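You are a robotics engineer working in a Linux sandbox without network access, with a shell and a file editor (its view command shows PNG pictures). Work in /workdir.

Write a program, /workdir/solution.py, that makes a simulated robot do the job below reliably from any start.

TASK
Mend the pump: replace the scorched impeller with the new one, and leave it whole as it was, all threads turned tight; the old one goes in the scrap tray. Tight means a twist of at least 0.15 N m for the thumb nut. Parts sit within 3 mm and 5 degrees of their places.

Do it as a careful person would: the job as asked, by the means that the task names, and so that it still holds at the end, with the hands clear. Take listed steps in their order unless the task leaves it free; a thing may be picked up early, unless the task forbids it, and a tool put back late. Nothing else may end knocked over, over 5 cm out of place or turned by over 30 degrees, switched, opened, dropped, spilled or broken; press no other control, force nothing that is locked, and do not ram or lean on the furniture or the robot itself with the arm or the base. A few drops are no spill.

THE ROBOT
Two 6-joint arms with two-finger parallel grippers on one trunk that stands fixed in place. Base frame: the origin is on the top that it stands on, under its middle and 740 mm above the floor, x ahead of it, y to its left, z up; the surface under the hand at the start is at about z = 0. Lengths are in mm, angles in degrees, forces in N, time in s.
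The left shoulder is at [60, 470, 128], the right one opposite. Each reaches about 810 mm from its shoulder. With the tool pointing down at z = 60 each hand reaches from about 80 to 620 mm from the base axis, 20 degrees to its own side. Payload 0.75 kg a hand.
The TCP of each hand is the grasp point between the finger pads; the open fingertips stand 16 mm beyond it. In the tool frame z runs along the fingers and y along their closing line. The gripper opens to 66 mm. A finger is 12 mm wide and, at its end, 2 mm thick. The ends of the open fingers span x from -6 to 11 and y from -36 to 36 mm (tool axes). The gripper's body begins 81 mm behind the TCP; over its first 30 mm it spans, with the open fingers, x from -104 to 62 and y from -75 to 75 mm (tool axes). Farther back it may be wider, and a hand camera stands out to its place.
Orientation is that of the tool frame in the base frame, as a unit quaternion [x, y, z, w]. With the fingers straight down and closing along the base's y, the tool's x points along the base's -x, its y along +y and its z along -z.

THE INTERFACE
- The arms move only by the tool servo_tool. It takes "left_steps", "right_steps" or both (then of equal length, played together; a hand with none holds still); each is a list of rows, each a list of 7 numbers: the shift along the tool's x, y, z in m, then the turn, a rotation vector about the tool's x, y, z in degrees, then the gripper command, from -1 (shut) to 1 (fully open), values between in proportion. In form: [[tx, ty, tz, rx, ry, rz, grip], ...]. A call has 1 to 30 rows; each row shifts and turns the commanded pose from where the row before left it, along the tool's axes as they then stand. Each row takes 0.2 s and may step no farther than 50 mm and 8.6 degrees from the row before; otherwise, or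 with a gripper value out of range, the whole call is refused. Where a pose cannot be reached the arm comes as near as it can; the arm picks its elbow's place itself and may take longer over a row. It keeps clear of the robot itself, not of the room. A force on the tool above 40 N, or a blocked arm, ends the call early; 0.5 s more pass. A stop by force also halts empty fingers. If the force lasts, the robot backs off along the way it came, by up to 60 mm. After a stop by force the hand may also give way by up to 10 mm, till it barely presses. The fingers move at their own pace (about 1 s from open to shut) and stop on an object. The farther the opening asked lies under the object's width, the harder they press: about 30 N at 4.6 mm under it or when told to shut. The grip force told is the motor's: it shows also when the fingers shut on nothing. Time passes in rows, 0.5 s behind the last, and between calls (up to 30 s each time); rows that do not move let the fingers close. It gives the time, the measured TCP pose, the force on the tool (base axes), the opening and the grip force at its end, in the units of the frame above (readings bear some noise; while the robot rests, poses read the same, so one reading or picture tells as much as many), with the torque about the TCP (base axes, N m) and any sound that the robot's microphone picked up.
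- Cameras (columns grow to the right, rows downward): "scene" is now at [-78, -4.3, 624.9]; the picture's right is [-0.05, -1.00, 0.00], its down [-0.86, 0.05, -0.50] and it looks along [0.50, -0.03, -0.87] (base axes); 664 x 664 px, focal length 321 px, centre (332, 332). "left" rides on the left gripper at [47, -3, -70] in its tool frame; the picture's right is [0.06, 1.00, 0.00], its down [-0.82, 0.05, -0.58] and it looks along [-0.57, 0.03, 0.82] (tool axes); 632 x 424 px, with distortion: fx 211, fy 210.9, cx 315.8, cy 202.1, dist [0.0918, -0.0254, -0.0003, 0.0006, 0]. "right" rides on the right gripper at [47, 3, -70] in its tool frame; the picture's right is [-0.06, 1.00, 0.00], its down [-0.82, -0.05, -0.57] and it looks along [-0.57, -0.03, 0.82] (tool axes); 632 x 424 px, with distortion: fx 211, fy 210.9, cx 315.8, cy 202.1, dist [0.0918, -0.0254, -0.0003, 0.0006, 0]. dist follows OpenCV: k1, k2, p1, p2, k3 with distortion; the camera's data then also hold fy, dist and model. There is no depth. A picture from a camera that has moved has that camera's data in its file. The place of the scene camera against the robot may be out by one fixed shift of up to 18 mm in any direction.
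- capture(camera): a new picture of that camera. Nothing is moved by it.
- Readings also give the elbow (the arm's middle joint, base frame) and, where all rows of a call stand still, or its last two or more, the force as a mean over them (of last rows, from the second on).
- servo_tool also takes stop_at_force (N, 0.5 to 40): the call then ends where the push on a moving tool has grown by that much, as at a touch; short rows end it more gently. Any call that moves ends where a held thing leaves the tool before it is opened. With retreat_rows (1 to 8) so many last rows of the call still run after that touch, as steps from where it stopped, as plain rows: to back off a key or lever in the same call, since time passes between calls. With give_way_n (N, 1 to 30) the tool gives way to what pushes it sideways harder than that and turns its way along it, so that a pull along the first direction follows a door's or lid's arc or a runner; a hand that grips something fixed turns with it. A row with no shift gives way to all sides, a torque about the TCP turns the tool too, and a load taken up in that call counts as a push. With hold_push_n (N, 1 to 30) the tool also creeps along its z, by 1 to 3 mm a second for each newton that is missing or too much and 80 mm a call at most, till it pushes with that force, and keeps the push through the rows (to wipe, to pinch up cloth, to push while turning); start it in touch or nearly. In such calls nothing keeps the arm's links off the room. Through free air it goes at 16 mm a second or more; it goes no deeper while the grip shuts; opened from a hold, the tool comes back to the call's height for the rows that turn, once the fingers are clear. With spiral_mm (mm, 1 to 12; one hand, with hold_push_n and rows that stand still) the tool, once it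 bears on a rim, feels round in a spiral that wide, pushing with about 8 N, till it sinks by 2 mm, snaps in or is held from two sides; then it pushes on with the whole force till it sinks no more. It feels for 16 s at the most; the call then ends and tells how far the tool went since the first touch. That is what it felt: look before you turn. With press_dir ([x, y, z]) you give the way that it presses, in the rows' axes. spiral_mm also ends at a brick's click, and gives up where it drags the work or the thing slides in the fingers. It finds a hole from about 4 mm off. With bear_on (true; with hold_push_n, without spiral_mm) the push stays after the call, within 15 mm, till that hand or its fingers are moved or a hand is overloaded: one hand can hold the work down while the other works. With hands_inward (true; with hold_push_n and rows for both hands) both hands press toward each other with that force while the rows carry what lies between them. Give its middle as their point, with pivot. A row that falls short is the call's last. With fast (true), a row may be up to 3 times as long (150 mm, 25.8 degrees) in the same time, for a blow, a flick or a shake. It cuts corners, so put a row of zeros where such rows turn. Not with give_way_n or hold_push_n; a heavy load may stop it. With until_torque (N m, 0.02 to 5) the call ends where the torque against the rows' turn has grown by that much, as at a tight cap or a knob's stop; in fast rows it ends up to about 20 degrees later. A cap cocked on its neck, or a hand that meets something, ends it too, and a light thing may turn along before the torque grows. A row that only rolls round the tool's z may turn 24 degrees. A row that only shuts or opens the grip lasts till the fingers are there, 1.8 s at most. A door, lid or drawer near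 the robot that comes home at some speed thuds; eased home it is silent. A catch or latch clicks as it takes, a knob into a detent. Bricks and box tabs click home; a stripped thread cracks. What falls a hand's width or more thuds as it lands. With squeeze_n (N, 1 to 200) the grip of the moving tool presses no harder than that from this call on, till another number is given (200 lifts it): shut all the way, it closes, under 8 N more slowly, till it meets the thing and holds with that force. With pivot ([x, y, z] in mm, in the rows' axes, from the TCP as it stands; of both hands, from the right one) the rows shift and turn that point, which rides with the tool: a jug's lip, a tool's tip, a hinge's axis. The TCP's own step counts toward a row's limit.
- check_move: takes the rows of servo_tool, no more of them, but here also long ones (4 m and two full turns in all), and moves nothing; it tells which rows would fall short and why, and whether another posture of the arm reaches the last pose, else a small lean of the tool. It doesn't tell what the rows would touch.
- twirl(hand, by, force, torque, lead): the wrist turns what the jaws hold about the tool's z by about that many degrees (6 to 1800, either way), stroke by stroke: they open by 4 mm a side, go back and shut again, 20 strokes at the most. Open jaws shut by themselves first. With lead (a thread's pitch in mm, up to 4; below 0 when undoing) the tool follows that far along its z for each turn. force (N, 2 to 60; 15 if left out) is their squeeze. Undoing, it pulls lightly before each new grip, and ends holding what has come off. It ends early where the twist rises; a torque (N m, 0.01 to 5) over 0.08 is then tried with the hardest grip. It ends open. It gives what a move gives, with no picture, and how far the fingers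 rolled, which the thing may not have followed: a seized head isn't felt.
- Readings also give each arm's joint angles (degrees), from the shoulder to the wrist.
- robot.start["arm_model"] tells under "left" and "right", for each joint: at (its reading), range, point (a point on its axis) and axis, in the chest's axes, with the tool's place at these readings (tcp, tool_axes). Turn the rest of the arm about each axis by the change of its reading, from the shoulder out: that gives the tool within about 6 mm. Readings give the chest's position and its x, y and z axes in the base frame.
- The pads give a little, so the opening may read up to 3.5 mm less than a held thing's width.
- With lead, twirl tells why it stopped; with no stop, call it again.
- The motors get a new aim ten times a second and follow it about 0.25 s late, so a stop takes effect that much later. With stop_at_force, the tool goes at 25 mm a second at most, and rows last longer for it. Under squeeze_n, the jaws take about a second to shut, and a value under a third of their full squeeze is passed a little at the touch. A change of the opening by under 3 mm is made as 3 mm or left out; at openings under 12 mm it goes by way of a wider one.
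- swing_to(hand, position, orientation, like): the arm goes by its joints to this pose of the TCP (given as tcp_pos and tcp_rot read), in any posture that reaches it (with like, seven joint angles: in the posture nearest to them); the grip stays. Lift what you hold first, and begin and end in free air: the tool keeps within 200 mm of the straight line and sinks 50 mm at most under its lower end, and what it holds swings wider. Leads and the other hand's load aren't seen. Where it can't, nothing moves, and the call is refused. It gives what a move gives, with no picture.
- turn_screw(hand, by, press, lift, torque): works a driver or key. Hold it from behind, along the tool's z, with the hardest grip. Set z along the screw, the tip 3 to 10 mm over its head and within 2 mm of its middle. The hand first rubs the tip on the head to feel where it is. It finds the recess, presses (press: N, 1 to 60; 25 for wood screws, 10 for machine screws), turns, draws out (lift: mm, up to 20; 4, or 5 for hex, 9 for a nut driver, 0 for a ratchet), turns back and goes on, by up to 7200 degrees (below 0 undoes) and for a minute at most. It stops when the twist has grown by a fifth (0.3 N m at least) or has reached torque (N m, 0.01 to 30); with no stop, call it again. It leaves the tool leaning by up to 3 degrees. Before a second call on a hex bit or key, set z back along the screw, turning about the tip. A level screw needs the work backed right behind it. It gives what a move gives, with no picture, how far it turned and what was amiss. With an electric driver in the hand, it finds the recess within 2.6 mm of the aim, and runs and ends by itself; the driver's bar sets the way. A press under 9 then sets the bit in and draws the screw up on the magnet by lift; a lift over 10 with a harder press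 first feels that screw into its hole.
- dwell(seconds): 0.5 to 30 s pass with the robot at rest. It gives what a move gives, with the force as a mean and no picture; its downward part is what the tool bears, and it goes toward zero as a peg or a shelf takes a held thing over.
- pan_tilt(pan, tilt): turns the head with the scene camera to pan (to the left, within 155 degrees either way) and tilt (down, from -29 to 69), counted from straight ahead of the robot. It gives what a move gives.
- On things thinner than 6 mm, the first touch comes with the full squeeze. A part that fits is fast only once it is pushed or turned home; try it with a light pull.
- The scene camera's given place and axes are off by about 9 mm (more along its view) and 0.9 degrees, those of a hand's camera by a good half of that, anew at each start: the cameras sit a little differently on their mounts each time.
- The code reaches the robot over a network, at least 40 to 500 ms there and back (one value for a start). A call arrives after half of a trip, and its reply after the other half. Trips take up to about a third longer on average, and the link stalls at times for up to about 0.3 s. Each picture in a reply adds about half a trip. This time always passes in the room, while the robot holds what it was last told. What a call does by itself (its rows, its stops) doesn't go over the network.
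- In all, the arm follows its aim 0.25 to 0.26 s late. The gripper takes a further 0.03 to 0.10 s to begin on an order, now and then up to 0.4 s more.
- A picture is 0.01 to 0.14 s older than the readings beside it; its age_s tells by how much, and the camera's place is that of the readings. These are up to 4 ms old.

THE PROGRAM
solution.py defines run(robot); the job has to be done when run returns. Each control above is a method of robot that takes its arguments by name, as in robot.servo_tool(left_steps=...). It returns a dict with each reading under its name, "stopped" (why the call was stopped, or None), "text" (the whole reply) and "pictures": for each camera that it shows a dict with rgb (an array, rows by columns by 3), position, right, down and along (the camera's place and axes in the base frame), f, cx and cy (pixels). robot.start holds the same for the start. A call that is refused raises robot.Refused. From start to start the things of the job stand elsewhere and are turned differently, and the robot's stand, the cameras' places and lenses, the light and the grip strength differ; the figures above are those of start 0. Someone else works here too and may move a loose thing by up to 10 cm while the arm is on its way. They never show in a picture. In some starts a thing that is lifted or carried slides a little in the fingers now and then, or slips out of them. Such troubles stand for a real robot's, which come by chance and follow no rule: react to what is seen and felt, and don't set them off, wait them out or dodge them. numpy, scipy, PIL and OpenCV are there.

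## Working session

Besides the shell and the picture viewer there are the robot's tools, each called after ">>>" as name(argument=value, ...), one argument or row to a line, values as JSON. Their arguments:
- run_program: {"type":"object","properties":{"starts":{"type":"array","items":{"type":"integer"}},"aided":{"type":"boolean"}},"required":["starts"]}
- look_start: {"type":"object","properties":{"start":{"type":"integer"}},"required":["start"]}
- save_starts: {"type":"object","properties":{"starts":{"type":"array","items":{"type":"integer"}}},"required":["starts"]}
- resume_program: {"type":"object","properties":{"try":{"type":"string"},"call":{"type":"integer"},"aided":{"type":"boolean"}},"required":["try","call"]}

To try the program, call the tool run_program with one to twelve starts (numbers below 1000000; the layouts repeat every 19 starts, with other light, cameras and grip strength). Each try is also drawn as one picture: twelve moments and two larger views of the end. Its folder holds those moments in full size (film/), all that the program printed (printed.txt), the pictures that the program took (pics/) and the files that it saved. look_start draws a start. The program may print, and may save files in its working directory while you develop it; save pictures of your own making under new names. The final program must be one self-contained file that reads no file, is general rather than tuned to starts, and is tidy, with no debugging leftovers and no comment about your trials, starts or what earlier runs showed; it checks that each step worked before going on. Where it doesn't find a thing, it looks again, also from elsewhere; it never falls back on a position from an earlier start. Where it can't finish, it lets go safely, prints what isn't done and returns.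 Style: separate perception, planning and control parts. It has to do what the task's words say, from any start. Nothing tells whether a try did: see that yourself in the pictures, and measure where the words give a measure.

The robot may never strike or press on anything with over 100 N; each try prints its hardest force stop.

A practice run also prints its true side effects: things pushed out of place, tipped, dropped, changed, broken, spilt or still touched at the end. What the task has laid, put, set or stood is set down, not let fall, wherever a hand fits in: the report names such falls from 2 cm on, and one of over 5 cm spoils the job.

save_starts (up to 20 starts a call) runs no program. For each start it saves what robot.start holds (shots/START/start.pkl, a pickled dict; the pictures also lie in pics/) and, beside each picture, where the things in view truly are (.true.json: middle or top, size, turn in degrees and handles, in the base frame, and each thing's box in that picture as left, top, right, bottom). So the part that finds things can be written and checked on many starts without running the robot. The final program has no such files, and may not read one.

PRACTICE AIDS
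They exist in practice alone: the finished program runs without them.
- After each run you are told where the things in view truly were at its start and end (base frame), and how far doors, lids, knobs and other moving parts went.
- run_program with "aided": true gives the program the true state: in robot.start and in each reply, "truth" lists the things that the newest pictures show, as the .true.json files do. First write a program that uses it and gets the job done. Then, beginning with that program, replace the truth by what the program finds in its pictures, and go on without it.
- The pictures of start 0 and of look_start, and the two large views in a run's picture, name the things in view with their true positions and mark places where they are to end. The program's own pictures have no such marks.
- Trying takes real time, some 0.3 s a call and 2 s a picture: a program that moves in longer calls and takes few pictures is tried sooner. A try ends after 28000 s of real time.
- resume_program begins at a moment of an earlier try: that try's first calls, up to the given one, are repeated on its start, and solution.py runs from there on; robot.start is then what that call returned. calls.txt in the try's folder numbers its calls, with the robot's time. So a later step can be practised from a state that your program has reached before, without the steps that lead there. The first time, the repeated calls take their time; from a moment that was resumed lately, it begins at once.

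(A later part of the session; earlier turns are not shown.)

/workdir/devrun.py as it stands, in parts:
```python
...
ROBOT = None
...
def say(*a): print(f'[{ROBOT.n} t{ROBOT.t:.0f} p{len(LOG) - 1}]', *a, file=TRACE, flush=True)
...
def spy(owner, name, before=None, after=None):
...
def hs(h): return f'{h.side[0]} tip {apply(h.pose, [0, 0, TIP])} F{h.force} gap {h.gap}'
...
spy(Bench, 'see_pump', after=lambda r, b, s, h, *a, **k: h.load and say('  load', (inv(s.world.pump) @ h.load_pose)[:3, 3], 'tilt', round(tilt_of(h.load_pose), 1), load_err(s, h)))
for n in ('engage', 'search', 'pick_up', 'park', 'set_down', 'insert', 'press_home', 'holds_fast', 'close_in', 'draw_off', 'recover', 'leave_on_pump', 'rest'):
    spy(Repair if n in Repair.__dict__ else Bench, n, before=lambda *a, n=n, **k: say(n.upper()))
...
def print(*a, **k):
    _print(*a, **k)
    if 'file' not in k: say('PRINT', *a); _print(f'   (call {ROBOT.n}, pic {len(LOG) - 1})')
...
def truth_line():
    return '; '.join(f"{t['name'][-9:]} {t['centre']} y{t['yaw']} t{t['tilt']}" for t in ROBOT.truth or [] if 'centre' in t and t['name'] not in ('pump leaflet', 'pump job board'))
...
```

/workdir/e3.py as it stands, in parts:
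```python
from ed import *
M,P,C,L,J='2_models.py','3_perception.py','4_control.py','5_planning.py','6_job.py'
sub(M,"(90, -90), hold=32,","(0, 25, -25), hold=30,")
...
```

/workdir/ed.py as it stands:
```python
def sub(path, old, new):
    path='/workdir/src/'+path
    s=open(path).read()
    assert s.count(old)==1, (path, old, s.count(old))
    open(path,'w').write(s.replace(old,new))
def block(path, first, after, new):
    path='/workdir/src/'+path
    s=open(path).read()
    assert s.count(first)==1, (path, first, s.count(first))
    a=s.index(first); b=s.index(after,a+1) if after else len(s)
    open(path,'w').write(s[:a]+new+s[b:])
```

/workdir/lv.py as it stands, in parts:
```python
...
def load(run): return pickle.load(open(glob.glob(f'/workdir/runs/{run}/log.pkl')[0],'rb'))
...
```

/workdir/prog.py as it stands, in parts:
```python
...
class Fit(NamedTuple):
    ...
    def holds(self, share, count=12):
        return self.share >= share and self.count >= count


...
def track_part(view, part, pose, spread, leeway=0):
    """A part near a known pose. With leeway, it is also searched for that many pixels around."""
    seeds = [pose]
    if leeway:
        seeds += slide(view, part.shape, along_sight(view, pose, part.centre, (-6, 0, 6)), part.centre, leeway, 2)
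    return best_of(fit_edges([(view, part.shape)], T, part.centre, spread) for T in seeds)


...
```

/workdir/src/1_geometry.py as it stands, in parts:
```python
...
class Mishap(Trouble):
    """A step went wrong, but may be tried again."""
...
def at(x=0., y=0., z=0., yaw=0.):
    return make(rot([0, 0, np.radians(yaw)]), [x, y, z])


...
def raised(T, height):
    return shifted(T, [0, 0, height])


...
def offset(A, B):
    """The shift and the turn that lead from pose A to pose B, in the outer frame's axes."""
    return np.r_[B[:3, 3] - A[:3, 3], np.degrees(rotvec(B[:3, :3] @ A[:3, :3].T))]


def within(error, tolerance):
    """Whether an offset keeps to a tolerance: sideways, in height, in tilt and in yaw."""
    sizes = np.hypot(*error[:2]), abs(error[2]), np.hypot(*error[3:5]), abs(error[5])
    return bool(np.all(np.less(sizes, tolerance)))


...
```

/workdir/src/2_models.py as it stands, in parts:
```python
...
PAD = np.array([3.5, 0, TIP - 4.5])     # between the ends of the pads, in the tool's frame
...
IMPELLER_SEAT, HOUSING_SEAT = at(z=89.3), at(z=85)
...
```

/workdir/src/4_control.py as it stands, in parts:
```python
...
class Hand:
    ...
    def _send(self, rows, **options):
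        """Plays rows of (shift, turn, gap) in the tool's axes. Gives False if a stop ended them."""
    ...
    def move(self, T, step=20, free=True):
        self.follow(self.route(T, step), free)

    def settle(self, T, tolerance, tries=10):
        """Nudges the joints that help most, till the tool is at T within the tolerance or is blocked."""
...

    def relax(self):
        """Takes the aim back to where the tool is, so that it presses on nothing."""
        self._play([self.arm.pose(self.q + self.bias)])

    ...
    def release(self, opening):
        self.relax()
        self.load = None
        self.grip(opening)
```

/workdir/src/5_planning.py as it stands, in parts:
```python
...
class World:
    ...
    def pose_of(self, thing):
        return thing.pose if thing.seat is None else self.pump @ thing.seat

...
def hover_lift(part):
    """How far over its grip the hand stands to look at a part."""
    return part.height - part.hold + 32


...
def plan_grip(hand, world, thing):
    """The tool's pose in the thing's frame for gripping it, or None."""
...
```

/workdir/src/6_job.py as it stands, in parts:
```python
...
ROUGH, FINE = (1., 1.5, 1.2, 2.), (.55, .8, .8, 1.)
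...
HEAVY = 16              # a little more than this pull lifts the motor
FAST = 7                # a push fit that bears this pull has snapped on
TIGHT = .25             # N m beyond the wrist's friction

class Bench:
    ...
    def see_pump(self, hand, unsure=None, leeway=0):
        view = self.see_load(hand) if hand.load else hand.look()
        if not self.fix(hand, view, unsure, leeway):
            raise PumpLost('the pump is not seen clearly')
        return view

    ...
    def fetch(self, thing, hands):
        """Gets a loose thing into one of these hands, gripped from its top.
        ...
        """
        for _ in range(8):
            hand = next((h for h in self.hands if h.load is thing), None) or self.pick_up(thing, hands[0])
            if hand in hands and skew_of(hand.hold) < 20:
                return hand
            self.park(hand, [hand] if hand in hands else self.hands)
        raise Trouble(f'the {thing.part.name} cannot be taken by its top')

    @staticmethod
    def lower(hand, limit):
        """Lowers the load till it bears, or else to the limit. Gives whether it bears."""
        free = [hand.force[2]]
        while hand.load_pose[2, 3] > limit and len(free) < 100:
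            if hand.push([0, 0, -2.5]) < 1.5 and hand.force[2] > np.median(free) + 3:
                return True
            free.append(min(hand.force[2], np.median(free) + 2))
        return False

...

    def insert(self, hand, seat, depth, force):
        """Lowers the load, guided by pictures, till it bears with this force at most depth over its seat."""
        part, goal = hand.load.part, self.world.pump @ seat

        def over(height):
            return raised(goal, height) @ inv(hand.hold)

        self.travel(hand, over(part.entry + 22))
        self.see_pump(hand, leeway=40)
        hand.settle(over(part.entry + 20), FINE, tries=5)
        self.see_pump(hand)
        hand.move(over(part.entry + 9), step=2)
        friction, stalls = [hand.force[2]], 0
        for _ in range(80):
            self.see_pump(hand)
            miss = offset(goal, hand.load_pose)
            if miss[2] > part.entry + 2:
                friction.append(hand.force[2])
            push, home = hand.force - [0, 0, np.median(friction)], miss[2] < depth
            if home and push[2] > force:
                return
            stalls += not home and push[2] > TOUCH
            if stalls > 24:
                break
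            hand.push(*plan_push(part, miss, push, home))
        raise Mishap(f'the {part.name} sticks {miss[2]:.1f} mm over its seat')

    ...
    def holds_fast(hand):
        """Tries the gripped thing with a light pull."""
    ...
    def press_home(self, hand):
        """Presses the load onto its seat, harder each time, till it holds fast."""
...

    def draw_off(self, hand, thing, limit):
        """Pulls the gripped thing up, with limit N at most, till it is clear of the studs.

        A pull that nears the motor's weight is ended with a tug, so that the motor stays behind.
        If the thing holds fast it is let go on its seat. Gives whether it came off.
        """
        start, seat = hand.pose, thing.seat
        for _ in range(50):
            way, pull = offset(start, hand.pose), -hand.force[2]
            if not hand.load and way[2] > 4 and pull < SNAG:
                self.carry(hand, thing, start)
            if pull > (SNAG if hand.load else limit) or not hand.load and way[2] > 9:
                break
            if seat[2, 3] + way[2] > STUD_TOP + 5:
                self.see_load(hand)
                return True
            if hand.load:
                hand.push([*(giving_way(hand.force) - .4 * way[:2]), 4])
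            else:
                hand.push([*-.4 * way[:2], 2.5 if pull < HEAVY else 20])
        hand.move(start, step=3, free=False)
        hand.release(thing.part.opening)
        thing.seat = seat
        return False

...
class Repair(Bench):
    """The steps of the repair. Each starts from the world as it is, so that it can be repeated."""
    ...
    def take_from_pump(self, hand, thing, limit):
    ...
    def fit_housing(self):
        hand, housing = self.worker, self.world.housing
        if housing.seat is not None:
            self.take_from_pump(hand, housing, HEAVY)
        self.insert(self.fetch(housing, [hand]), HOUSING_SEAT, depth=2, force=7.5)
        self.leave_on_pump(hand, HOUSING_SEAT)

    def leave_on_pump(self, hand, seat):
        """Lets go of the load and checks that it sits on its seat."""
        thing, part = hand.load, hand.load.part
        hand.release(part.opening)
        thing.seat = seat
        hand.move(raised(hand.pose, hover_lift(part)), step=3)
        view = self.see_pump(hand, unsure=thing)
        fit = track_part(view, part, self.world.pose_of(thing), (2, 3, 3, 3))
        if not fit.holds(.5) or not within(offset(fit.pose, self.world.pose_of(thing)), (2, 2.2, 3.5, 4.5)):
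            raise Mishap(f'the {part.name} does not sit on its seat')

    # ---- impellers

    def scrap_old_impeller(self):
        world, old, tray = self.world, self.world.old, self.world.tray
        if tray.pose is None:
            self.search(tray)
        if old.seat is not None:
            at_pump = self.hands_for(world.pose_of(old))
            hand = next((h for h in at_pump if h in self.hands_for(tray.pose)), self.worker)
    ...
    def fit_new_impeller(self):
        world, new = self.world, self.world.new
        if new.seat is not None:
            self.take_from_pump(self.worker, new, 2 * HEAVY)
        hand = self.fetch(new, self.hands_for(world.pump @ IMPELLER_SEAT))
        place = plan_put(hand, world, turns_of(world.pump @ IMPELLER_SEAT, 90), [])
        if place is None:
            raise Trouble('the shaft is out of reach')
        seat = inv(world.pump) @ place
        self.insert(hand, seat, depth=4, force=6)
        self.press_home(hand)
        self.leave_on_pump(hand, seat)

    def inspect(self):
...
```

```bash
cd /workdir; ls runs/026_start56; for r in 026_start55 026_start57 026_start60 026_start62 026_start66 026_start56; do echo == $r; awk '/=====/{on=($5==6)} on' runs/$r/trace.txt | awk '/PRESS_HOME/{p=1} p' | grep -E 'PRESS|HOLDS|load|push|PRINT|REPLY' | sed -E 's/ +/ /g' | awk '{print}' | sed -E 's/^\[([0-9]+) t[0-9]+ p[0-9]+\]/\1/; s/push \[[^]]* ([-0-9.]+) ?\] \[0 0 0\] . tip \[[^]]* ([0-9.]+) ?\] F\[[^]]* ?(-?[0-9]+\.[0-9]?) ?\] gap/\1 \2 \3/' | cut -c1-60 | head -70 | paste - - - - ; done
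```

```text
calls.pkl
calls.txt
cp0.pkl
cp1.pkl
cp10.pkl
cp11.pkl
cp12.pkl
cp2.pkl
cp3.pkl
cp4.pkl
cp5.pkl
cp6.pkl
cp7.pkl
cp8.pkl
cp9.pkl
film
film.png
log.pkl
pics
printed.txt
solution.py
trace.txt
== 026_start55
377 PRESS_HOME	378 -2.5 91.8 5.6 42.7	379 -1.5 91.69 5.6 42.7	380 -1.5 91.7 7.7 42.7
380 HOLDS_FAST	382 1.5 93.92 2.9 42.7	383 1.5 95.29 1.4 42.7	384 1.5 96.21 1.6 42.7
385 -2.5 96.41 1. 42.7	386 -2.5 96.31 1.8 42.7	387 -2.5 94.43 3.7 42.7	388 -2.5 93.2 2.8 42.7
389 -2.5 91.69 8.7 42.7	390 -2.5 91.61 1.8 42.7	391 -2.5 91.52 3.1 42.7	392 -2.5 91.41 4.6 42.7
393 -2.5 91.33 6.6 42.7	394 -1.5 91.23 7.2 42.7	395 -1.5 91.23 7.2 42.7	396 -1.5 91.2 8. 42.7
397 REPLY None ['heard: snap']	397 -1.5 90.03 9.5 42.8	397 HOLDS_FAST	399 1.5 90.13 1.2 42.8
== 026_start57
384 PRESS_HOME	385 -1.5 91.04 4.8 42.8	386 -1.5 91.05 5.3 42.8	387 -1.5 90.96 6.3 42.8
388 -1.5 90.93 8. 42.8	388 HOLDS_FAST	390 1.5 92.34 1.6 42.8	391 1.5 93.26 0.7 42.8
392 1.5 93.76 1.7 42.8	393 1.5 94.76 1.9 42.8	394 -2.5 94.96 0.5 42.8	395 -2.5 94.96 0.8 42.8
396 -2.5 94.65 2.2 42.8	397 -2.5 92.25 3.3 42.8	398 -2.5 91.16 6.8 42.8	399 -2.5 91.04 1.8 42.8
400 -2.5 91.05 3.9 42.8	401 -2.5 90.95 3.6 42.8	402 -2.5 90.96 6. 42.8	403 -1.5 90.96 6.2 42.8
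404 -1.5 90.86 6.8 42.8	405 -1.5 90.76 6.2 42.8	406 -1.5 90.65 8.2 42.8	407 -1.5 90.67 9.7 42.8
408 REPLY None ['heard: snap']	408 -1.5 90.45 1. 42.8	408 HOLDS_FAST	410 1.5 90.45 9.3 42.8
== 026_start60
367 PRESS_HOME	368 -2.5 92.35 5.9 41.8	369 -1.5 92.37 6.3 41.8	370 -1.5 92.28 8.1 41.8
370 HOLDS_FAST	372 1.5 92.96 0.7 41.8	373 1.5 93.05 1.9 41.8	374 1.5 93.27 3.3 41.8
375 1.5 93.78 3.8 41.8	376 1.5 95.47 2.8 41.8	377 1.5 95.96 3.9 41.8	378 -2.5 96.39 1. 41.8
379 -2.5 96.48 0.7 41.8	380 -2.5 96.45 2.5 41.8	381 -2.5 95.47 2.7 41.8	382 -2.5 93.07 3.4 41.8
383 -2.5 92.85 0.6 41.8	384 -2.5 92.77 3.6 41.8	385 -2.5 92.56 4. 41.8	386 -2.5 92.46 6.8 41.8
387 -1.5 92.37 8.2 41.8	388 REPLY None ['heard: snap']	388 -1.5 92.28 0.9 41.9	388 HOLDS_FAST
390 1.5 92.37 4.5 41.8	391 1.5 92.37 9.4 41.8		
== 026_start62
392 PRESS_HOME	393 -1.5 91.48 6.5 42.7	394 -1.5 91.38 7.3 42.7	394 HOLDS_FAST
396 1.5 92.49 1.2 42.7	397 1.5 92.99 1.6 42.7	398 1.5 94.09 1.8 42.7	399 1.5 95. 2.2 42.7
400 1.5 96.09 2.4 42.7	401 -2.5 96.49 1.9 42.7	402 -2.5 96.59 0.8 42.7	403 -2.5 95.29 2.1 42.7
404 -2.5 94.28 2.8 42.7	405 -2.5 93.49 3.8 42.7	406 -2.5 91.4 9.3 42.7	407 -2.5 91.39 2.2 42.7
408 -2.5 91.31 2.3 42.7	409 -2.5 91.2 3.7 42.7	410 -2.5 91.09 4.9 42.7	411 -2.5 91.01 6.7 42.7
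412 -1.5 90.92 7.9 42.7	413 -1.5 90.9 8.4 42.7	414 REPLY None ['heard: snap']	414 -1.5 90.62 9.7 42.9
414 HOLDS_FAST	415 REPLY None ['heard: pop']	416 1.5 93.2 2.4 42.7	417 1.5 93.42 0.9 42.7
418 1.5 95.01 2.2 42.7	419 1.5 96.13 1.4 42.7	420 -2.5 96.43 0. 42.7	421 -2.5 96.41 1.8 42.7
422 -2.5 96.22 2.7 42.7	423 -2.5 91.92 1.6 42.7	424 -2.5 91.41 9.3 42.7	425 -2.5 91.4 9.5 42.7
426 -2.5 91.22 1.4 42.7	427 -2.5 91.12 3.1 42.7	428 -2.5 91.05 4.1 42.7	429 -2.5 91.02 5.6 42.7
430 -2.5 91.04 8.3 42.9	431 -2.5 91.05 1.3 42.9	432 -1.5 91.16 0.5 42.9	433 -1.5 91.25 4.1 42.9
434 -1.5 91.25 3.9 42.9	435 -1.5 91.26 5.4 42.9	435 HOLDS_FAST	437 1.5 94.15 2.6 42.7
438 1.5 94.35 2.4 42.7	439 1.5 95.36 1. 42.7	440 1.5 96.55 2.5 42.7	441 -2.5 97.45 0.8 42.7
442 -2.5 97.55 1.3 42.7	443 -2.5 94.76 1.9 42.7	444 -2.5 92.58 1.1 42.7	445 -2.5 91.77 7.1 42.7
446 -2.5 91.78 0.2 42.7	447 -2.5 91.69 2.4 42.9	448 -2.5 91.58 3.8 42.9	449 -2.5 91.49 6.1 42.9
450 -2.5 91.49 6.8 42.9	451 -2.5 91.62 8.1 42.9	452 -2.5 91.71 0.9 42.9	453 -2.5 91.84 3. 42.9
454 -2.5 91.84 4.4 42.9	455 -1.5 91.85 5.1 42.7	456 -1.5 91.87 5.7 42.7	457 -1.5 91.99 8.6 42.7
458 -1.5 91.98 0.5 42.7	458 HOLDS_FAST		
== 026_start66
365 PRESS_HOME	366 -2.5 90.87 3.6 42.7	367 -1.5 90.79 5.6 42.7	368 -1.5 90.78 4.6 42.7
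369 -1.5 90.78 6.3 42.7	370 -1.5 90.79 8.5 42.7	370 HOLDS_FAST	372 1.5 92.18 0.3 42.7
373 1.5 91.78 1. 42.7	374 1.5 92.09 1.2 42.7	375 1.5 92.88 0.7 42.7	376 1.5 93.19 0.5 42.7
377 1.5 94.97 2.3 42.7	378 -2.5 95.37 1.1 42.7	379 -2.5 95.36 2.1 42.7	380 -2.5 92.88 1.3 42.7
381 -2.5 91.97 1.8 42.7	382 -2.5 90.99 8.6 42.7	383 -2.5 91. 6.5 42.7	384 -2.5 91. 5.3 42.7
385 -2.5 90.89 2.6 42.7	386 -2.5 90.79 3.7 42.7	387 -2.5 90.69 4.7 42.7	388 REPLY None ['heard: snap']
388 -2.5 89.9 6.6 42.8	388 HOLDS_FAST	389 REPLY None ['heard: pop']	390 1.5 92.1 2.2 42.7
391 1.5 93.17 1.2 42.7	392 1.5 94.27 0.6 42.7	393 1.5 93.89 0.3 42.7	394 1.5 94. 1. 42.7
395 1.5 94.19 1.9 42.7	396 1.5 95.28 2.3 42.7	397 -2.5 95.59 0.9 42.7	398 -2.5 95.79 1.6 42.7
399 -2.5 93.39 2.1 42.7	400 -2.5 92.78 1.9 42.7	401 -2.5 91.28 3.8 42.7	402 -2.5 90.98 6.8 42.7
403 -2.5 90.98 8.9 42.7	404 -2.5 90.9 2.3 42.7	405 -2.5 90.81 2.8 42.7	406 -2.5 90.9 4. 42.7
407 -2.5 90.9 5.5 42.7	408 -2.5 90.91 8.6 42.7	409 -2.5 90.91 9. 42.8	410 -2.5 91.22 1. 42.7
411 -1.5 91.22 2.2 42.7	412 -1.5 91.24 4.2 42.7	413 -1.5 91.34 5.6 42.7	413 HOLDS_FAST
415 1.5 92.64 2. 42.7	416 1.5 93.44 0.4 42.7	417 1.5 93.34 1.4 42.7	418 1.5 93.44 0.9 42.7
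419 1.5 93.83 2. 42.7	420 1.5 94.83 2.5 42.7	421 1.5 96.22 2. 42.7	422 -2.5 96.53 0.6 42.7
423 -2.5 96.64 0.1 42.7	424 -2.5 96.13 3.3 42.7	425 -2.5 94.24 1.6 42.7	426 -2.5 92.25 5.4 42.7
427 -2.5 92.13 6.2 42.7	428 -2.5 91.95 1.6 42.7	429 -2.5 91.86 2. 42.7	430 -2.5 91.85 4.6 42.8
431 -2.5 91.86 5.2 42.8	432 -2.5 91.97 6.8 42.8		
== 026_start56
401 PRESS_HOME	402 -2.5 90.71 6. 42.6	403 -2.5 90.6 0.7 42.6	404 -2.5 90.6 3.2 42.6
405 -1.5 90.5 6.3 42.6	406 -1.5 90.42 7.4 42.6	406 HOLDS_FAST	408 1.5 91. 0.5 42.6
409 1.5 91.98 1.8 42.6	410 1.5 92.4 1.6 42.6	411 1.5 93.61 2.7 42.6	412 1.5 95.22 2.7 42.6
413 -2.5 95.51 0.3 42.6	414 -2.5 94.69 1.9 42.6	415 -2.5 92.5 1.8 42.6	416 -2.5 91.1 5. 42.6
417 -2.5 90.9 7.6 42.6	418 -2.5 90.71 3.3 42.6	419 -2.5 90.68 2.8 42.6	420 -2.5 90.6 5.1 42.6
421 -2.5 90.6 6.5 42.6	422 -1.5 90.32 8. 42.6	423 -1.5 90.22 7.9 42.6	424 -1.5 90.32 9.2 42.6
425 -1.5 90.33 9.5 42.6	426 -1.5 90.41 1.3 42.6	426 HOLDS_FAST	428 1.5 91.04 2.1 42.6
429 1.5 91.55 0.9 42.6	430 1.5 91.93 2.3 42.6	431 1.5 93.04 3.4 42.6	432 1.5 93.53 2.1 42.6
433 -2.5 93.93 0.4 42.6	434 -2.5 93.93 0. 42.6	435 -2.5 93.63 2.6 42.6	436 -2.5 92.03 2.5 42.6
437 -2.5 90.94 8.3 42.6	438 -2.5 90.46 2.7 42.6	439 -2.5 90.45 2.2 42.6	440 -2.5 90.45 5.3 42.6
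441 -2.5 90.54 7.9 42.9	442 -2.5 90.67 9.3 42.9	443 -2.5 90.76 1.5 42.9	444 -1.5 90.86 2.5 42.9
445 -1.5 90.97 2.5 42.9	446 -1.5 90.97 4.3 42.9	447 -1.5 91.08 5.9 42.9	447 HOLDS_FAST
449 1.5 92.19 3.8 42.9	450 1.5 92.18 2. 42.9	451 1.5 92.38 0.4 42.9	452 1.5 92.68 0.9 42.9
453 1.5 92.96 2.7 42.9	454 1.5 93.37 2.9 42.9	455 1.5 94.67 3.2 42.9	456 1.5 95.97 2.6 42.9
457 -2.5 97.07 0.7 42.9	458 -2.5 97.17 1.4 42.9	459 -2.5 96.78 2.1 42.9	460 -2.5 94.77 2.3 42.9
461 -2.5 93.08 2.5 42.9	462 -2.5 91.96 6.4 42.9	463 -2.5 91.97 2.1 42.9	464 -2.5 91.87 3. 42.9
465 -2.5 91.8 5.1 42.9	466 -2.5 91.7 5.3 42.9	467 -2.5 91.82 8.5 42.9	468 -2.5 91.9 0.1 42.9
469 -2.5 91.92 2. 42.9	470 -2.5 92.02 3.8 42.9		
```

```bash
cd /workdir; cat > cl.py <<'E'
import sys, pickle, numpy as np
from scipy.spatial.transform import Rotation
np.set_printoptions(precision=2, suppress=True, linewidth=200)
run, a, b = sys.argv[1], int(sys.argv[2]), int(sys.argv[3])
for n, name, k, r in pickle.load(open(f'runs/{run}/calls.pkl', 'rb')):
    if a <= n <= b:
        if name != 'servo_tool': print(n, name); continue
        side = 'left' if 'left_steps' in k else 'right'
        rows = np.array(k[side + '_steps']); R = Rotation.from_quat(r[side + '_tcp_rot']).as_matrix()
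        print(n, side[0], 'd', rows[:, :3].sum(0) * 1000, rows[:, 3:6].sum(0), 'p', np.array(r[side + '_tcp_pos']), 'z', np.degrees(R[:2, 2]), 'F', np.array(r[side + '_wrist_force']), 'M', np.array(r[side + '_torque']), r[side + '_finger_gap'], [l for l in r['text'].split('\n') if l.startswith('heard')] or '')
E
python cl.py 026_start62 404 420; echo; python cl.py 026_start66 380 394; echo; python cl.py 026_start55 392 402;  echo; python cl.py 026_start60 385 394; grep -l "heard: pop" runs/*/trace.txt | wc -l
```

```text
404 l d [-0.1  0.   2.5] [0. 0. 0.] p [280.9  27.  111.9] z [-1.6   1.04] F [-0.8  0.8  2.8] M [0.17 0.12 0.  ] 42.7 
405 l d [-0.1  0.   2.5] [0. 0. 0.] p [280.7  27.1 111.1] z [-1.6   1.04] F [-1.1  3.2  3.8] M [ 0.13  0.1  -0.04] 42.7 
406 l d [-0.1  0.1  2.5] [0. 0. 0.] p [280.7  27.2 109. ] z [-1.49  0.81] F [0.8 1.  9.3] M [ 0.21  0.14 -0.03] 42.7 
407 l d [-0.1  0.   2.5] [0. 0. 0.] p [280.7  27.2 109. ] z [-1.37  0.58] F [-1.2  1.4 12.2] M [ 0.26  0.15 -0.02] 42.7 
408 l d [-0.1  0.   2.5] [0. 0. 0.] p [280.7  27.2 108.9] z [-1.26  0.46] F [-0.8  2.1 12.3] M [ 0.29  0.15 -0.05] 42.7 
409 l d [-0.1  0.   2.5] [0. 0. 0.] p [280.7  27.2 108.8] z [-1.26  0.35] F [-2.9  3.8 13.7] M [0.26 0.2  0.02] 42.7 
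410 l d [-0.1  0.2  2.5] [0. 0. 0.] p [280.7  27.3 108.7] z [-1.15  0.12] F [-1.1  3.3 14.9] M [0.29 0.15 0.02] 42.7 
411 l d [-0.1  0.1  2.5] [0. 0. 0.] p [280.7  27.3 108.6] z [-1.03 -0.11] F [-3.   6.1 16.7] M [0.3  0.2  0.01] 42.7 
412 l d [0.  0.9 1.5] [0. 0. 0.] p [280.7  27.3 108.5] z [-0.92 -0.34] F [-3.8  5.4 17.9] M [0.33 0.13 0.04] 42.7 
413 l d [0.2 0.7 1.5] [0. 0. 0.] p [280.7  27.3 108.5] z [-0.92 -0.34] F [-4.9  6.2 18.4] M [0.32 0.13 0.  ] 42.7 
414 l d [0.5 1.  1.5] [0. 0. 0.] p [280.7  27.7 108.2] z [-0.58 -0.91] F [-1.  -0.4 19.7] M [1.17 0.37 0.  ] 42.9 ['heard: snap']
415 l d [  0.7  -2.5 -23.7] [ 1.86 -1.18  0.1 ] p [280.7  27.2 110. ] z [-0.69 -0.91] F [-2.6  4.  -2.1] M [-0.09 -0.03  0.02] 42.7 ['heard: pop']
416 l d [ 0.   0.  -1.5] [0. 0. 0.] p [280.6  27.4 110.8] z [-0.69 -0.91] F [-2.2  1.8 -2.4] M [-0.06 -0.07 -0.03] 42.7 
417 l d [ 0.   0.  -1.5] [0. 0. 0.] p [280.6  27.4 111. ] z [-0.69 -0.91] F [-1.4  1.1 -0.9] M [-0.08 -0.04  0.01] 42.7 
418 l d [ 0.   0.  -1.5] [0. 0. 0.] p [280.9  27.3 112.6] z [-0.69 -0.8 ] F [-1.2  1.5 -2.2] M [-0.11 -0.03  0.02] 42.7 
419 l d [ 0.   0.  -1.5] [0. 0. 0.] p [280.7  27.4 113.7] z [-0.69 -0.8 ] F [ 0.2  2.3 -1.4] M [-0.08 -0.02 -0.02] 42.7 
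420 l d [0.  0.1 2.5] [0. 0. 0.] p [280.7  27.4 114. ] z [-0.69 -0.8 ] F [0.1 0.1 0. ] M [-0.02  0.01 -0.01] 42.7 

380 l d [0.  0.1 2.5] [0. 0. 0.] p [274.1  15.2 109.5] z [ 0.34 -2.29] F [ 0.6 -2.1  1.3] M [ 0.12  0.04 -0.02] 42.7 
381 l d [0.  0.1 2.5] [0. 0. 0.] p [274.   15.3 108.6] z [ 0.34 -2.29] F [0.4 0.1 1.8] M [ 0.15  0.03 -0.01] 42.7 
382 l d [0.  0.1 2.5] [0. 0. 0.] p [274.1  15.1 107.6] z [ 0.34 -2.41] F [-1.8  2.   8.6] M [ 0.26  0.1  -0.01] 42.7 
383 l d [0.  0.1 2.5] [0. 0. 0.] p [274.1  15.2 107.6] z [ 0.46 -2.52] F [-0.6  1.4  6.5] M [ 0.16  0.05 -0.03] 42.7 
384 l d [0.  0.1 2.5] [0. 0. 0.] p [274.1  15.2 107.6] z [ 0.46 -2.52] F [-0.6  2.8  5.3] M [0.23 0.1  0.03] 42.7 
385 l d [0.  0.1 2.5] [0. 0. 0.] p [274.1  15.2 107.5] z [ 0.46 -2.52] F [-1.2  5.4 12.6] M [0.33 0.15 0.01] 42.7 
386 l d [0.  0.8 2.5] [0. 0. 0.] p [274.1  15.2 107.4] z [ 0.57 -2.86] F [-1.9  5.1 13.7] M [0.3  0.12 0.01] 42.7 
387 l d [0.  0.8 2.5] [0. 0. 0.] p [274.   15.4 107.3] z [ 0.8  -3.32] F [-1.2  2.8 14.7] M [0.28 0.09 0.01] 42.7 
388 l d [0.  0.1 2.5] [0. 0. 0.] p [273.9  15.6 106.5] z [ 0.8  -3.32] F [-2.4  2.8 16.6] M [0.79 0.15 0.01] 42.8 ['heard: snap']
389 l d [  0.4  -1.5 -17.6] [ 1.14 -0.51  0.  ] p [274.1  15.7 108.1] z [ 0.91 -3.44] F [-0.4  1.8 -1.1] M [-0.06 -0.06  0.02] 42.7 ['heard: pop']
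390 l d [ 0.  -0.1 -1.5] [0. 0. 0.] p [273.9  15.6 108.7] z [ 0.8  -3.32] F [-0.4  2.5 -2.2] M [-0.06 -0.05  0.  ] 42.7 
391 l d [ 0.  -0.1 -1.5] [0. 0. 0.] p [274.   15.5 109.8] z [ 0.8  -3.21] F [-0.7  1.6 -1.2] M [-0.06 -0.06  0.  ] 42.7 
392 l d [ 0.  -0.1 -1.5] [0. 0. 0.] p [273.9  15.6 110.9] z [ 0.8  -3.21] F [ 0.7  0.  -0.6] M [ 0.    0.01 -0.02] 42.7 
393 l d [ 0.  -0.1 -1.5] [0. 0. 0.] p [274.   15.3 110.5] z [ 0.8  -3.32] F [ 0.3 -1.4 -0.3] M [0.04 0.02 0.02] 42.7 
394 l d [ 0.  -0.1 -1.5] [0. 0. 0.] p [273.9  15.5 110.6] z [ 0.8  -3.32] F [-0.7  1.7 -1. ] M [-0.1  -0.04  0.01] 42.7 

392 l d [0.  0.  2.5] [0. 0. 0.] p [282.   27.8 105.3] z [0.56 0.7 ] F [-2.6  3.6 14.6] M [ 0.3   0.21 -0.01] 42.7 
393 l d [0.  0.1 2.5] [0. 0. 0.] p [282.   27.9 105.2] z [0.68 0.47] F [-1.6  5.9 16.6] M [0.3  0.17 0.04] 42.7 
394 l d [0.  0.8 1.5] [0. 0. 0.] p [282.   28.  105.1] z [0.8  0.13] F [-2.1  4.9 17.2] M [0.31 0.14 0.  ] 42.7 
395 l d [0.  0.5 1.5] [0. 0. 0.] p [282.   28.1 105.1] z [0.92 0.02] F [-2.3  4.7 17.2] M [0.3  0.13 0.02] 42.7 
396 l d [0.  0.5 1.5] [0. 0. 0.] p [282.   28.1 105.1] z [0.92 0.02] F [-2.3  5.3 18. ] M [ 0.32  0.17 -0.02] 42.7 
397 l d [0.  0.7 1.5] [0. 0. 0.] p [281.6  28.4 103.9] z [ 1.04 -0.21] F [-0.4  0.9 19.5] M [1.16 0.41 0.05] 42.8 ['heard: snap']
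398 l d [  0.2  -2.8 -22.3] [ 1.76 -0.74  0.08] p [281.5  28.3 104. ] z [ 1.15 -0.21] F [ 0.2 -0.5 -5.8] M [ 0.01 -0.03 -0.04] 42.8 
399 l d [ 0.   0.  -1.5] [0. 0. 0.] p [281.5  28.2 104. ] z [ 1.03 -0.09] F [  0.   -0.1 -11.2] M [-0.1  -0.12  0.02] 42.8 
400 l d [ 0.1 -0.2  1.4] [-0.11  0.02 -0.03] p [281.5  28.2 104. ] z [ 1.03 -0.09] F [-0.2  1.1 -6. ] M [ 0.11 -0.07  0.04] 42.8 
401 l d [0. 0. 0.] [0. 0. 0.] p [281.5  27.9 104.2] z [ 0.92 -0.33] F [-0.9  0.8 -0.2] M [-0.08 -0.03  0.01] 51.8 
402 l d [ -1.3  -2.2 -58.6] [ 1.3  -0.41  0.09] p [282.9  26.9 150. ] z [ 0.92 -0.21] F [-0.5  0.4 -1.8] M [-0.09 -0.01  0.01] 51.8 

385 r d [ 0.1 -0.7  2.5] [0. 0. 0.] p [ 278.9 -128.3  109.1] z [2.55 1.44] F [-2.4 -3.8 14. ] M [-0.29  0.16  0.01] 41.8 
386 r d [ 0.1 -0.3  2.5] [0. 0. 0.] p [ 278.9 -128.3  109. ] z [2.78 1.66] F [-3.7 -5.6 16.8] M [-0.3   0.18  0.03] 41.8 
387 r d [ 0.2 -0.8  1.5] [0. 0. 0.] p [ 278.9 -128.3  108.9] z [2.9  1.89] F [-2.8 -3.6 18.2] M [-0.36  0.24 -0.02] 41.8 
388 r d [ 0.1 -0.2  1.5] [0. 0. 0.] p [ 278.8 -128.4  108.8] z [3.02 2.  ] F [-2.4 -2.9 20.9] M [-0.98  0.22 -0.12] 41.9 ['heard: snap']
389 r d [ -0.5   2.  -16.5] [-1.3  -0.9   0.03] p [ 278.8 -128.4  108.9] z [3.02 2.12] F [ 0.4  3.5 -0.3] M [-0.47  0.   -0.13] 41.8 
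390 r d [-0.1  0.1 -1.5] [0. 0. 0.] p [ 278.8 -128.5  108.9] z [3.02 2.12] F [ 2.7  3.3 -4.5] M [-0.34 -0.01 -0.18] 41.8 
391 r d [-0.1  0.1 -1.5] [0. 0. 0.] p [ 278.8 -128.5  108.9] z [3.02 2.  ] F [ 2.1  2.  -9.4] M [-0.24 -0.04 -0.11] 41.8 
392 r d [ 0.2 -0.3  2.9] [ 0.03 -0.05 -0.03] p [ 278.8 -128.5  108.9] z [3.02 2.  ] F [ 1.8  1.5 -5.4] M [-0.4   0.06 -0.11] 41.8 
393 r d [0. 0. 0.] [0. 0. 0.] p [ 278.5 -128.2  109.2] z [3.02 2.12] F [ 0.  -0.7 -0.9] M [0.01 0.04 0.  ] 51.8 
394 r d [ -3.9   3.7 -57. ] [-1.16 -0.64 -0.05] p [ 278.  -128.8  158.2] z [3.02 2.12] F [ 0.9 -0.3 -2.2] M [ 0.04 -0.04  0.02] 51.8 
37
```

```bash
cd /workdir; cp -r src src_026; cat ed.py; cat > e1.py <<'E'
from ed import *
block('6_job.py', "    @staticmethod\n    def holds_fast(hand):", "    def draw_off(self", '''    def press_home(self, hand, thing):
        """Presses on the middle of the thing with the shut fingertips, harder each time, till it snaps on."""
        part = thing.part
        grip = plan_grip(hand, self.world, thing)
        top = self.world.pose_of(thing) @ raised(grip, part.height - part.hold) @ at(x=-PAD[0])
        hand.grip(0)
        for force in (14, 20, 26, 30):
            hand.move(raised(top, 7), step=4)
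            for _ in range(2):
                self.see_pump(hand, unsure=thing)
                hand.settle(raised(top, 6), FINE)
            hand.press(force)
            if hand.heard.endswith('snap'):
                break
        snapped = hand.heard.endswith('snap')
        hand.move(raised(top, 18), step=4)
        hand.grip(part.opening)
        if not snapped:
            raise Mishap(f'the {part.name} does not snap on')

''')
block('6_job.py', "        self.insert(self.fetch(housing, [hand]), HOUSING_SEAT", "    # ---- impellers", '''        self.insert(self.fetch(housing, [hand]), HOUSING_SEAT, depth=2, force=7.5)
        self.leave_on_pump(hand, HOUSING_SEAT)
        self.check_seat(hand, housing)

    @staticmethod
    def leave_on_pump(hand, seat):
        thing = hand.load
        hand.release(thing.part.opening)
        thing.seat = seat
        hand.move(raised(hand.pose, hover_lift(thing.part)), step=3)

    def check_seat(self, hand, thing):
        view, pose = self.see_pump(hand, unsure=thing), self.world.pose_of(thing)
        fit = track_part(view, thing.part, pose, (2, 3, 3, 3))
        if not fit.holds(.5) or not within(offset(fit.pose, pose), (2, 2.2, 3.5, 4.5)):
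            raise Mishap(f'the {thing.part.name} does not sit on its seat')

''')
sub('6_job.py', '''        self.insert(hand, seat, depth=4, force=6)
        self.press_home(hand)
        self.leave_on_pump(hand, seat)
''', '''        self.insert(hand, seat, depth=5)
        self.leave_on_pump(hand, seat)
        self.press_home(hand, new)
        self.check_seat(hand, new)
''')
sub('6_job.py', 'def insert(self, hand, seat, depth, force):', 'def insert(self, hand, seat, depth, force=-np.inf):')
sub('6_job.py', '''"""Lowers the load, guided by pictures, till it bears with this force at most depth over its seat."""''', '''"""Lowers the load, guided by pictures, till it is at most depth over its seat and bears with the force."""''')
sub('6_job.py', "FAST = 7                # a push fit that bears this pull has snapped on\n", "")
sub('4_control.py', '''    def relax(self):''', '''    def press(self, force):
        """Advances along the fingers till they press with this force, and lets off again."""
        self._send([((0, 0, 0), (0, 0, 0), self.gap_order)] * 20, hold_push_n=force)
        self.aim, self.bias = self.read, self.SAG

    def relax(self):''')
E
python e1.py; sed -i "s/'press_home', 'holds_fast', /'press_home', /" devrun.py
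cat >> devrun.py <<'E'
spy(Hand, 'press', after=lambda r, b, h, f: say("  press", f, hs(h), h.heard))
E
cat > xp.py <<'E'
# dev check: after the new impeller is on, pull it off again and listen
_fit = Repair.fit_new_impeller
def fit_new_impeller(self):
    _fit(self); say('FITTED', truth_line())
    print('fitted', [t['centre'] for t in ROBOT.truth if 'new' in t['name']])
    self.take_from_pump(self.worker, self.world.new, 32)
    _fit(self)
    print('fitted again', [t['centre'] for t in ROBOT.truth if 'new' in t['name']])
Repair.fit_new_impeller = fit_new_impeller
E
echo "RESUME, LAST, TRIES, LEAVE = ('026_start64', 6), 7, 2, False" > cfg_r.py; ./mk.sh devrun.py cfg_r.py xp.py
```

```text
def sub(path, old, new):
    path='/workdir/src/'+path
    s=open(path).read()
    assert s.count(old)==1, (path, old, s.count(old))
    open(path,'w').write(s.replace(old,new))
def block(path, first, after, new):
    path='/workdir/src/'+path
    s=open(path).read()
    assert s.count(first)==1, (path, first, s.count(first))
    a=s.index(first); b=s.index(after,a+1) if after else len(s)
    open(path,'w').write(s[:a]+new+s[b:])
```

>>> resume_program(
  try="026_start64",
  call=303,
  aided=true,
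)

```text
start 64: the program ran to its end; ended at 768 s after 176 calls; force stops 0; side effects: none; picture: runs/027_start64/film.png
truly, at the start (base frame, mm): pump housing middle [273.0, 20.0, 113.0], turned -90.0 degrees; new impeller middle [240.0, 134.0, 20.0], turned -135.0 degrees; thumb nut middle [327.0, 20.0, 118.0], turned -90.0 degrees; thumb nut middle [259.0, 64.0, 118.0], turned -90.0 degrees; thumb nut middle [259.0, -23.0, 118.0], turned -90.0 degrees; pump scrap top [281.0, -195.0, 15.0], turned -90.0 degrees; scrap tray middle [281.0, -195.0, 25.0], turned -90.0 degrees; pump motor middle [280.0, 20.0, 67.0], turned -90.0 degrees; pump job board middle [341.0, 20.0, 17.0], turned -90.0 degrees; pump leaflet middle [613.0, -257.0, 133.0], turned -90.0 degrees
truly, at the end (base frame, mm): pump housing middle [368.0, 181.0, 39.0], turned -58.0 degrees; new impeller middle [275.0, 21.0, 98.0], turned -89.0 degrees; thumb nut middle [424.0, 53.0, 18.0], turned 130.0 degrees; thumb nut middle [256.0, 216.0, 18.0], turned -162.0 degrees; thumb nut middle [282.0, 275.0, 18.0], turned -166.0 degrees; scorched impeller middle [283.0, -193.0, 24.0], turned -91.0 degrees; pump scrap top [281.0, -195.0, 15.0], turned -90.0 degrees; pump motor middle [276.0, 21.0, 67.0], turned -91.0 degrees; pump job board middle [341.0, 20.0, 17.0], turned -90.0 degrees; scrap tray middle [281.0, -195.0, 25.0], turned -90.0 degrees; pump leaflet middle [613.0, -257.0, 133.0], turned -90.0 degrees
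6 fit the new impeller call 303 | fitted [[277.0, 18.0, 98.0]]
   (call 388, pic 22)
fitted again [[275.0, 21.0, 98.0]]
   (call 479, pic 47)
DONE 767.5 199
   (call 479, pic 47)
```

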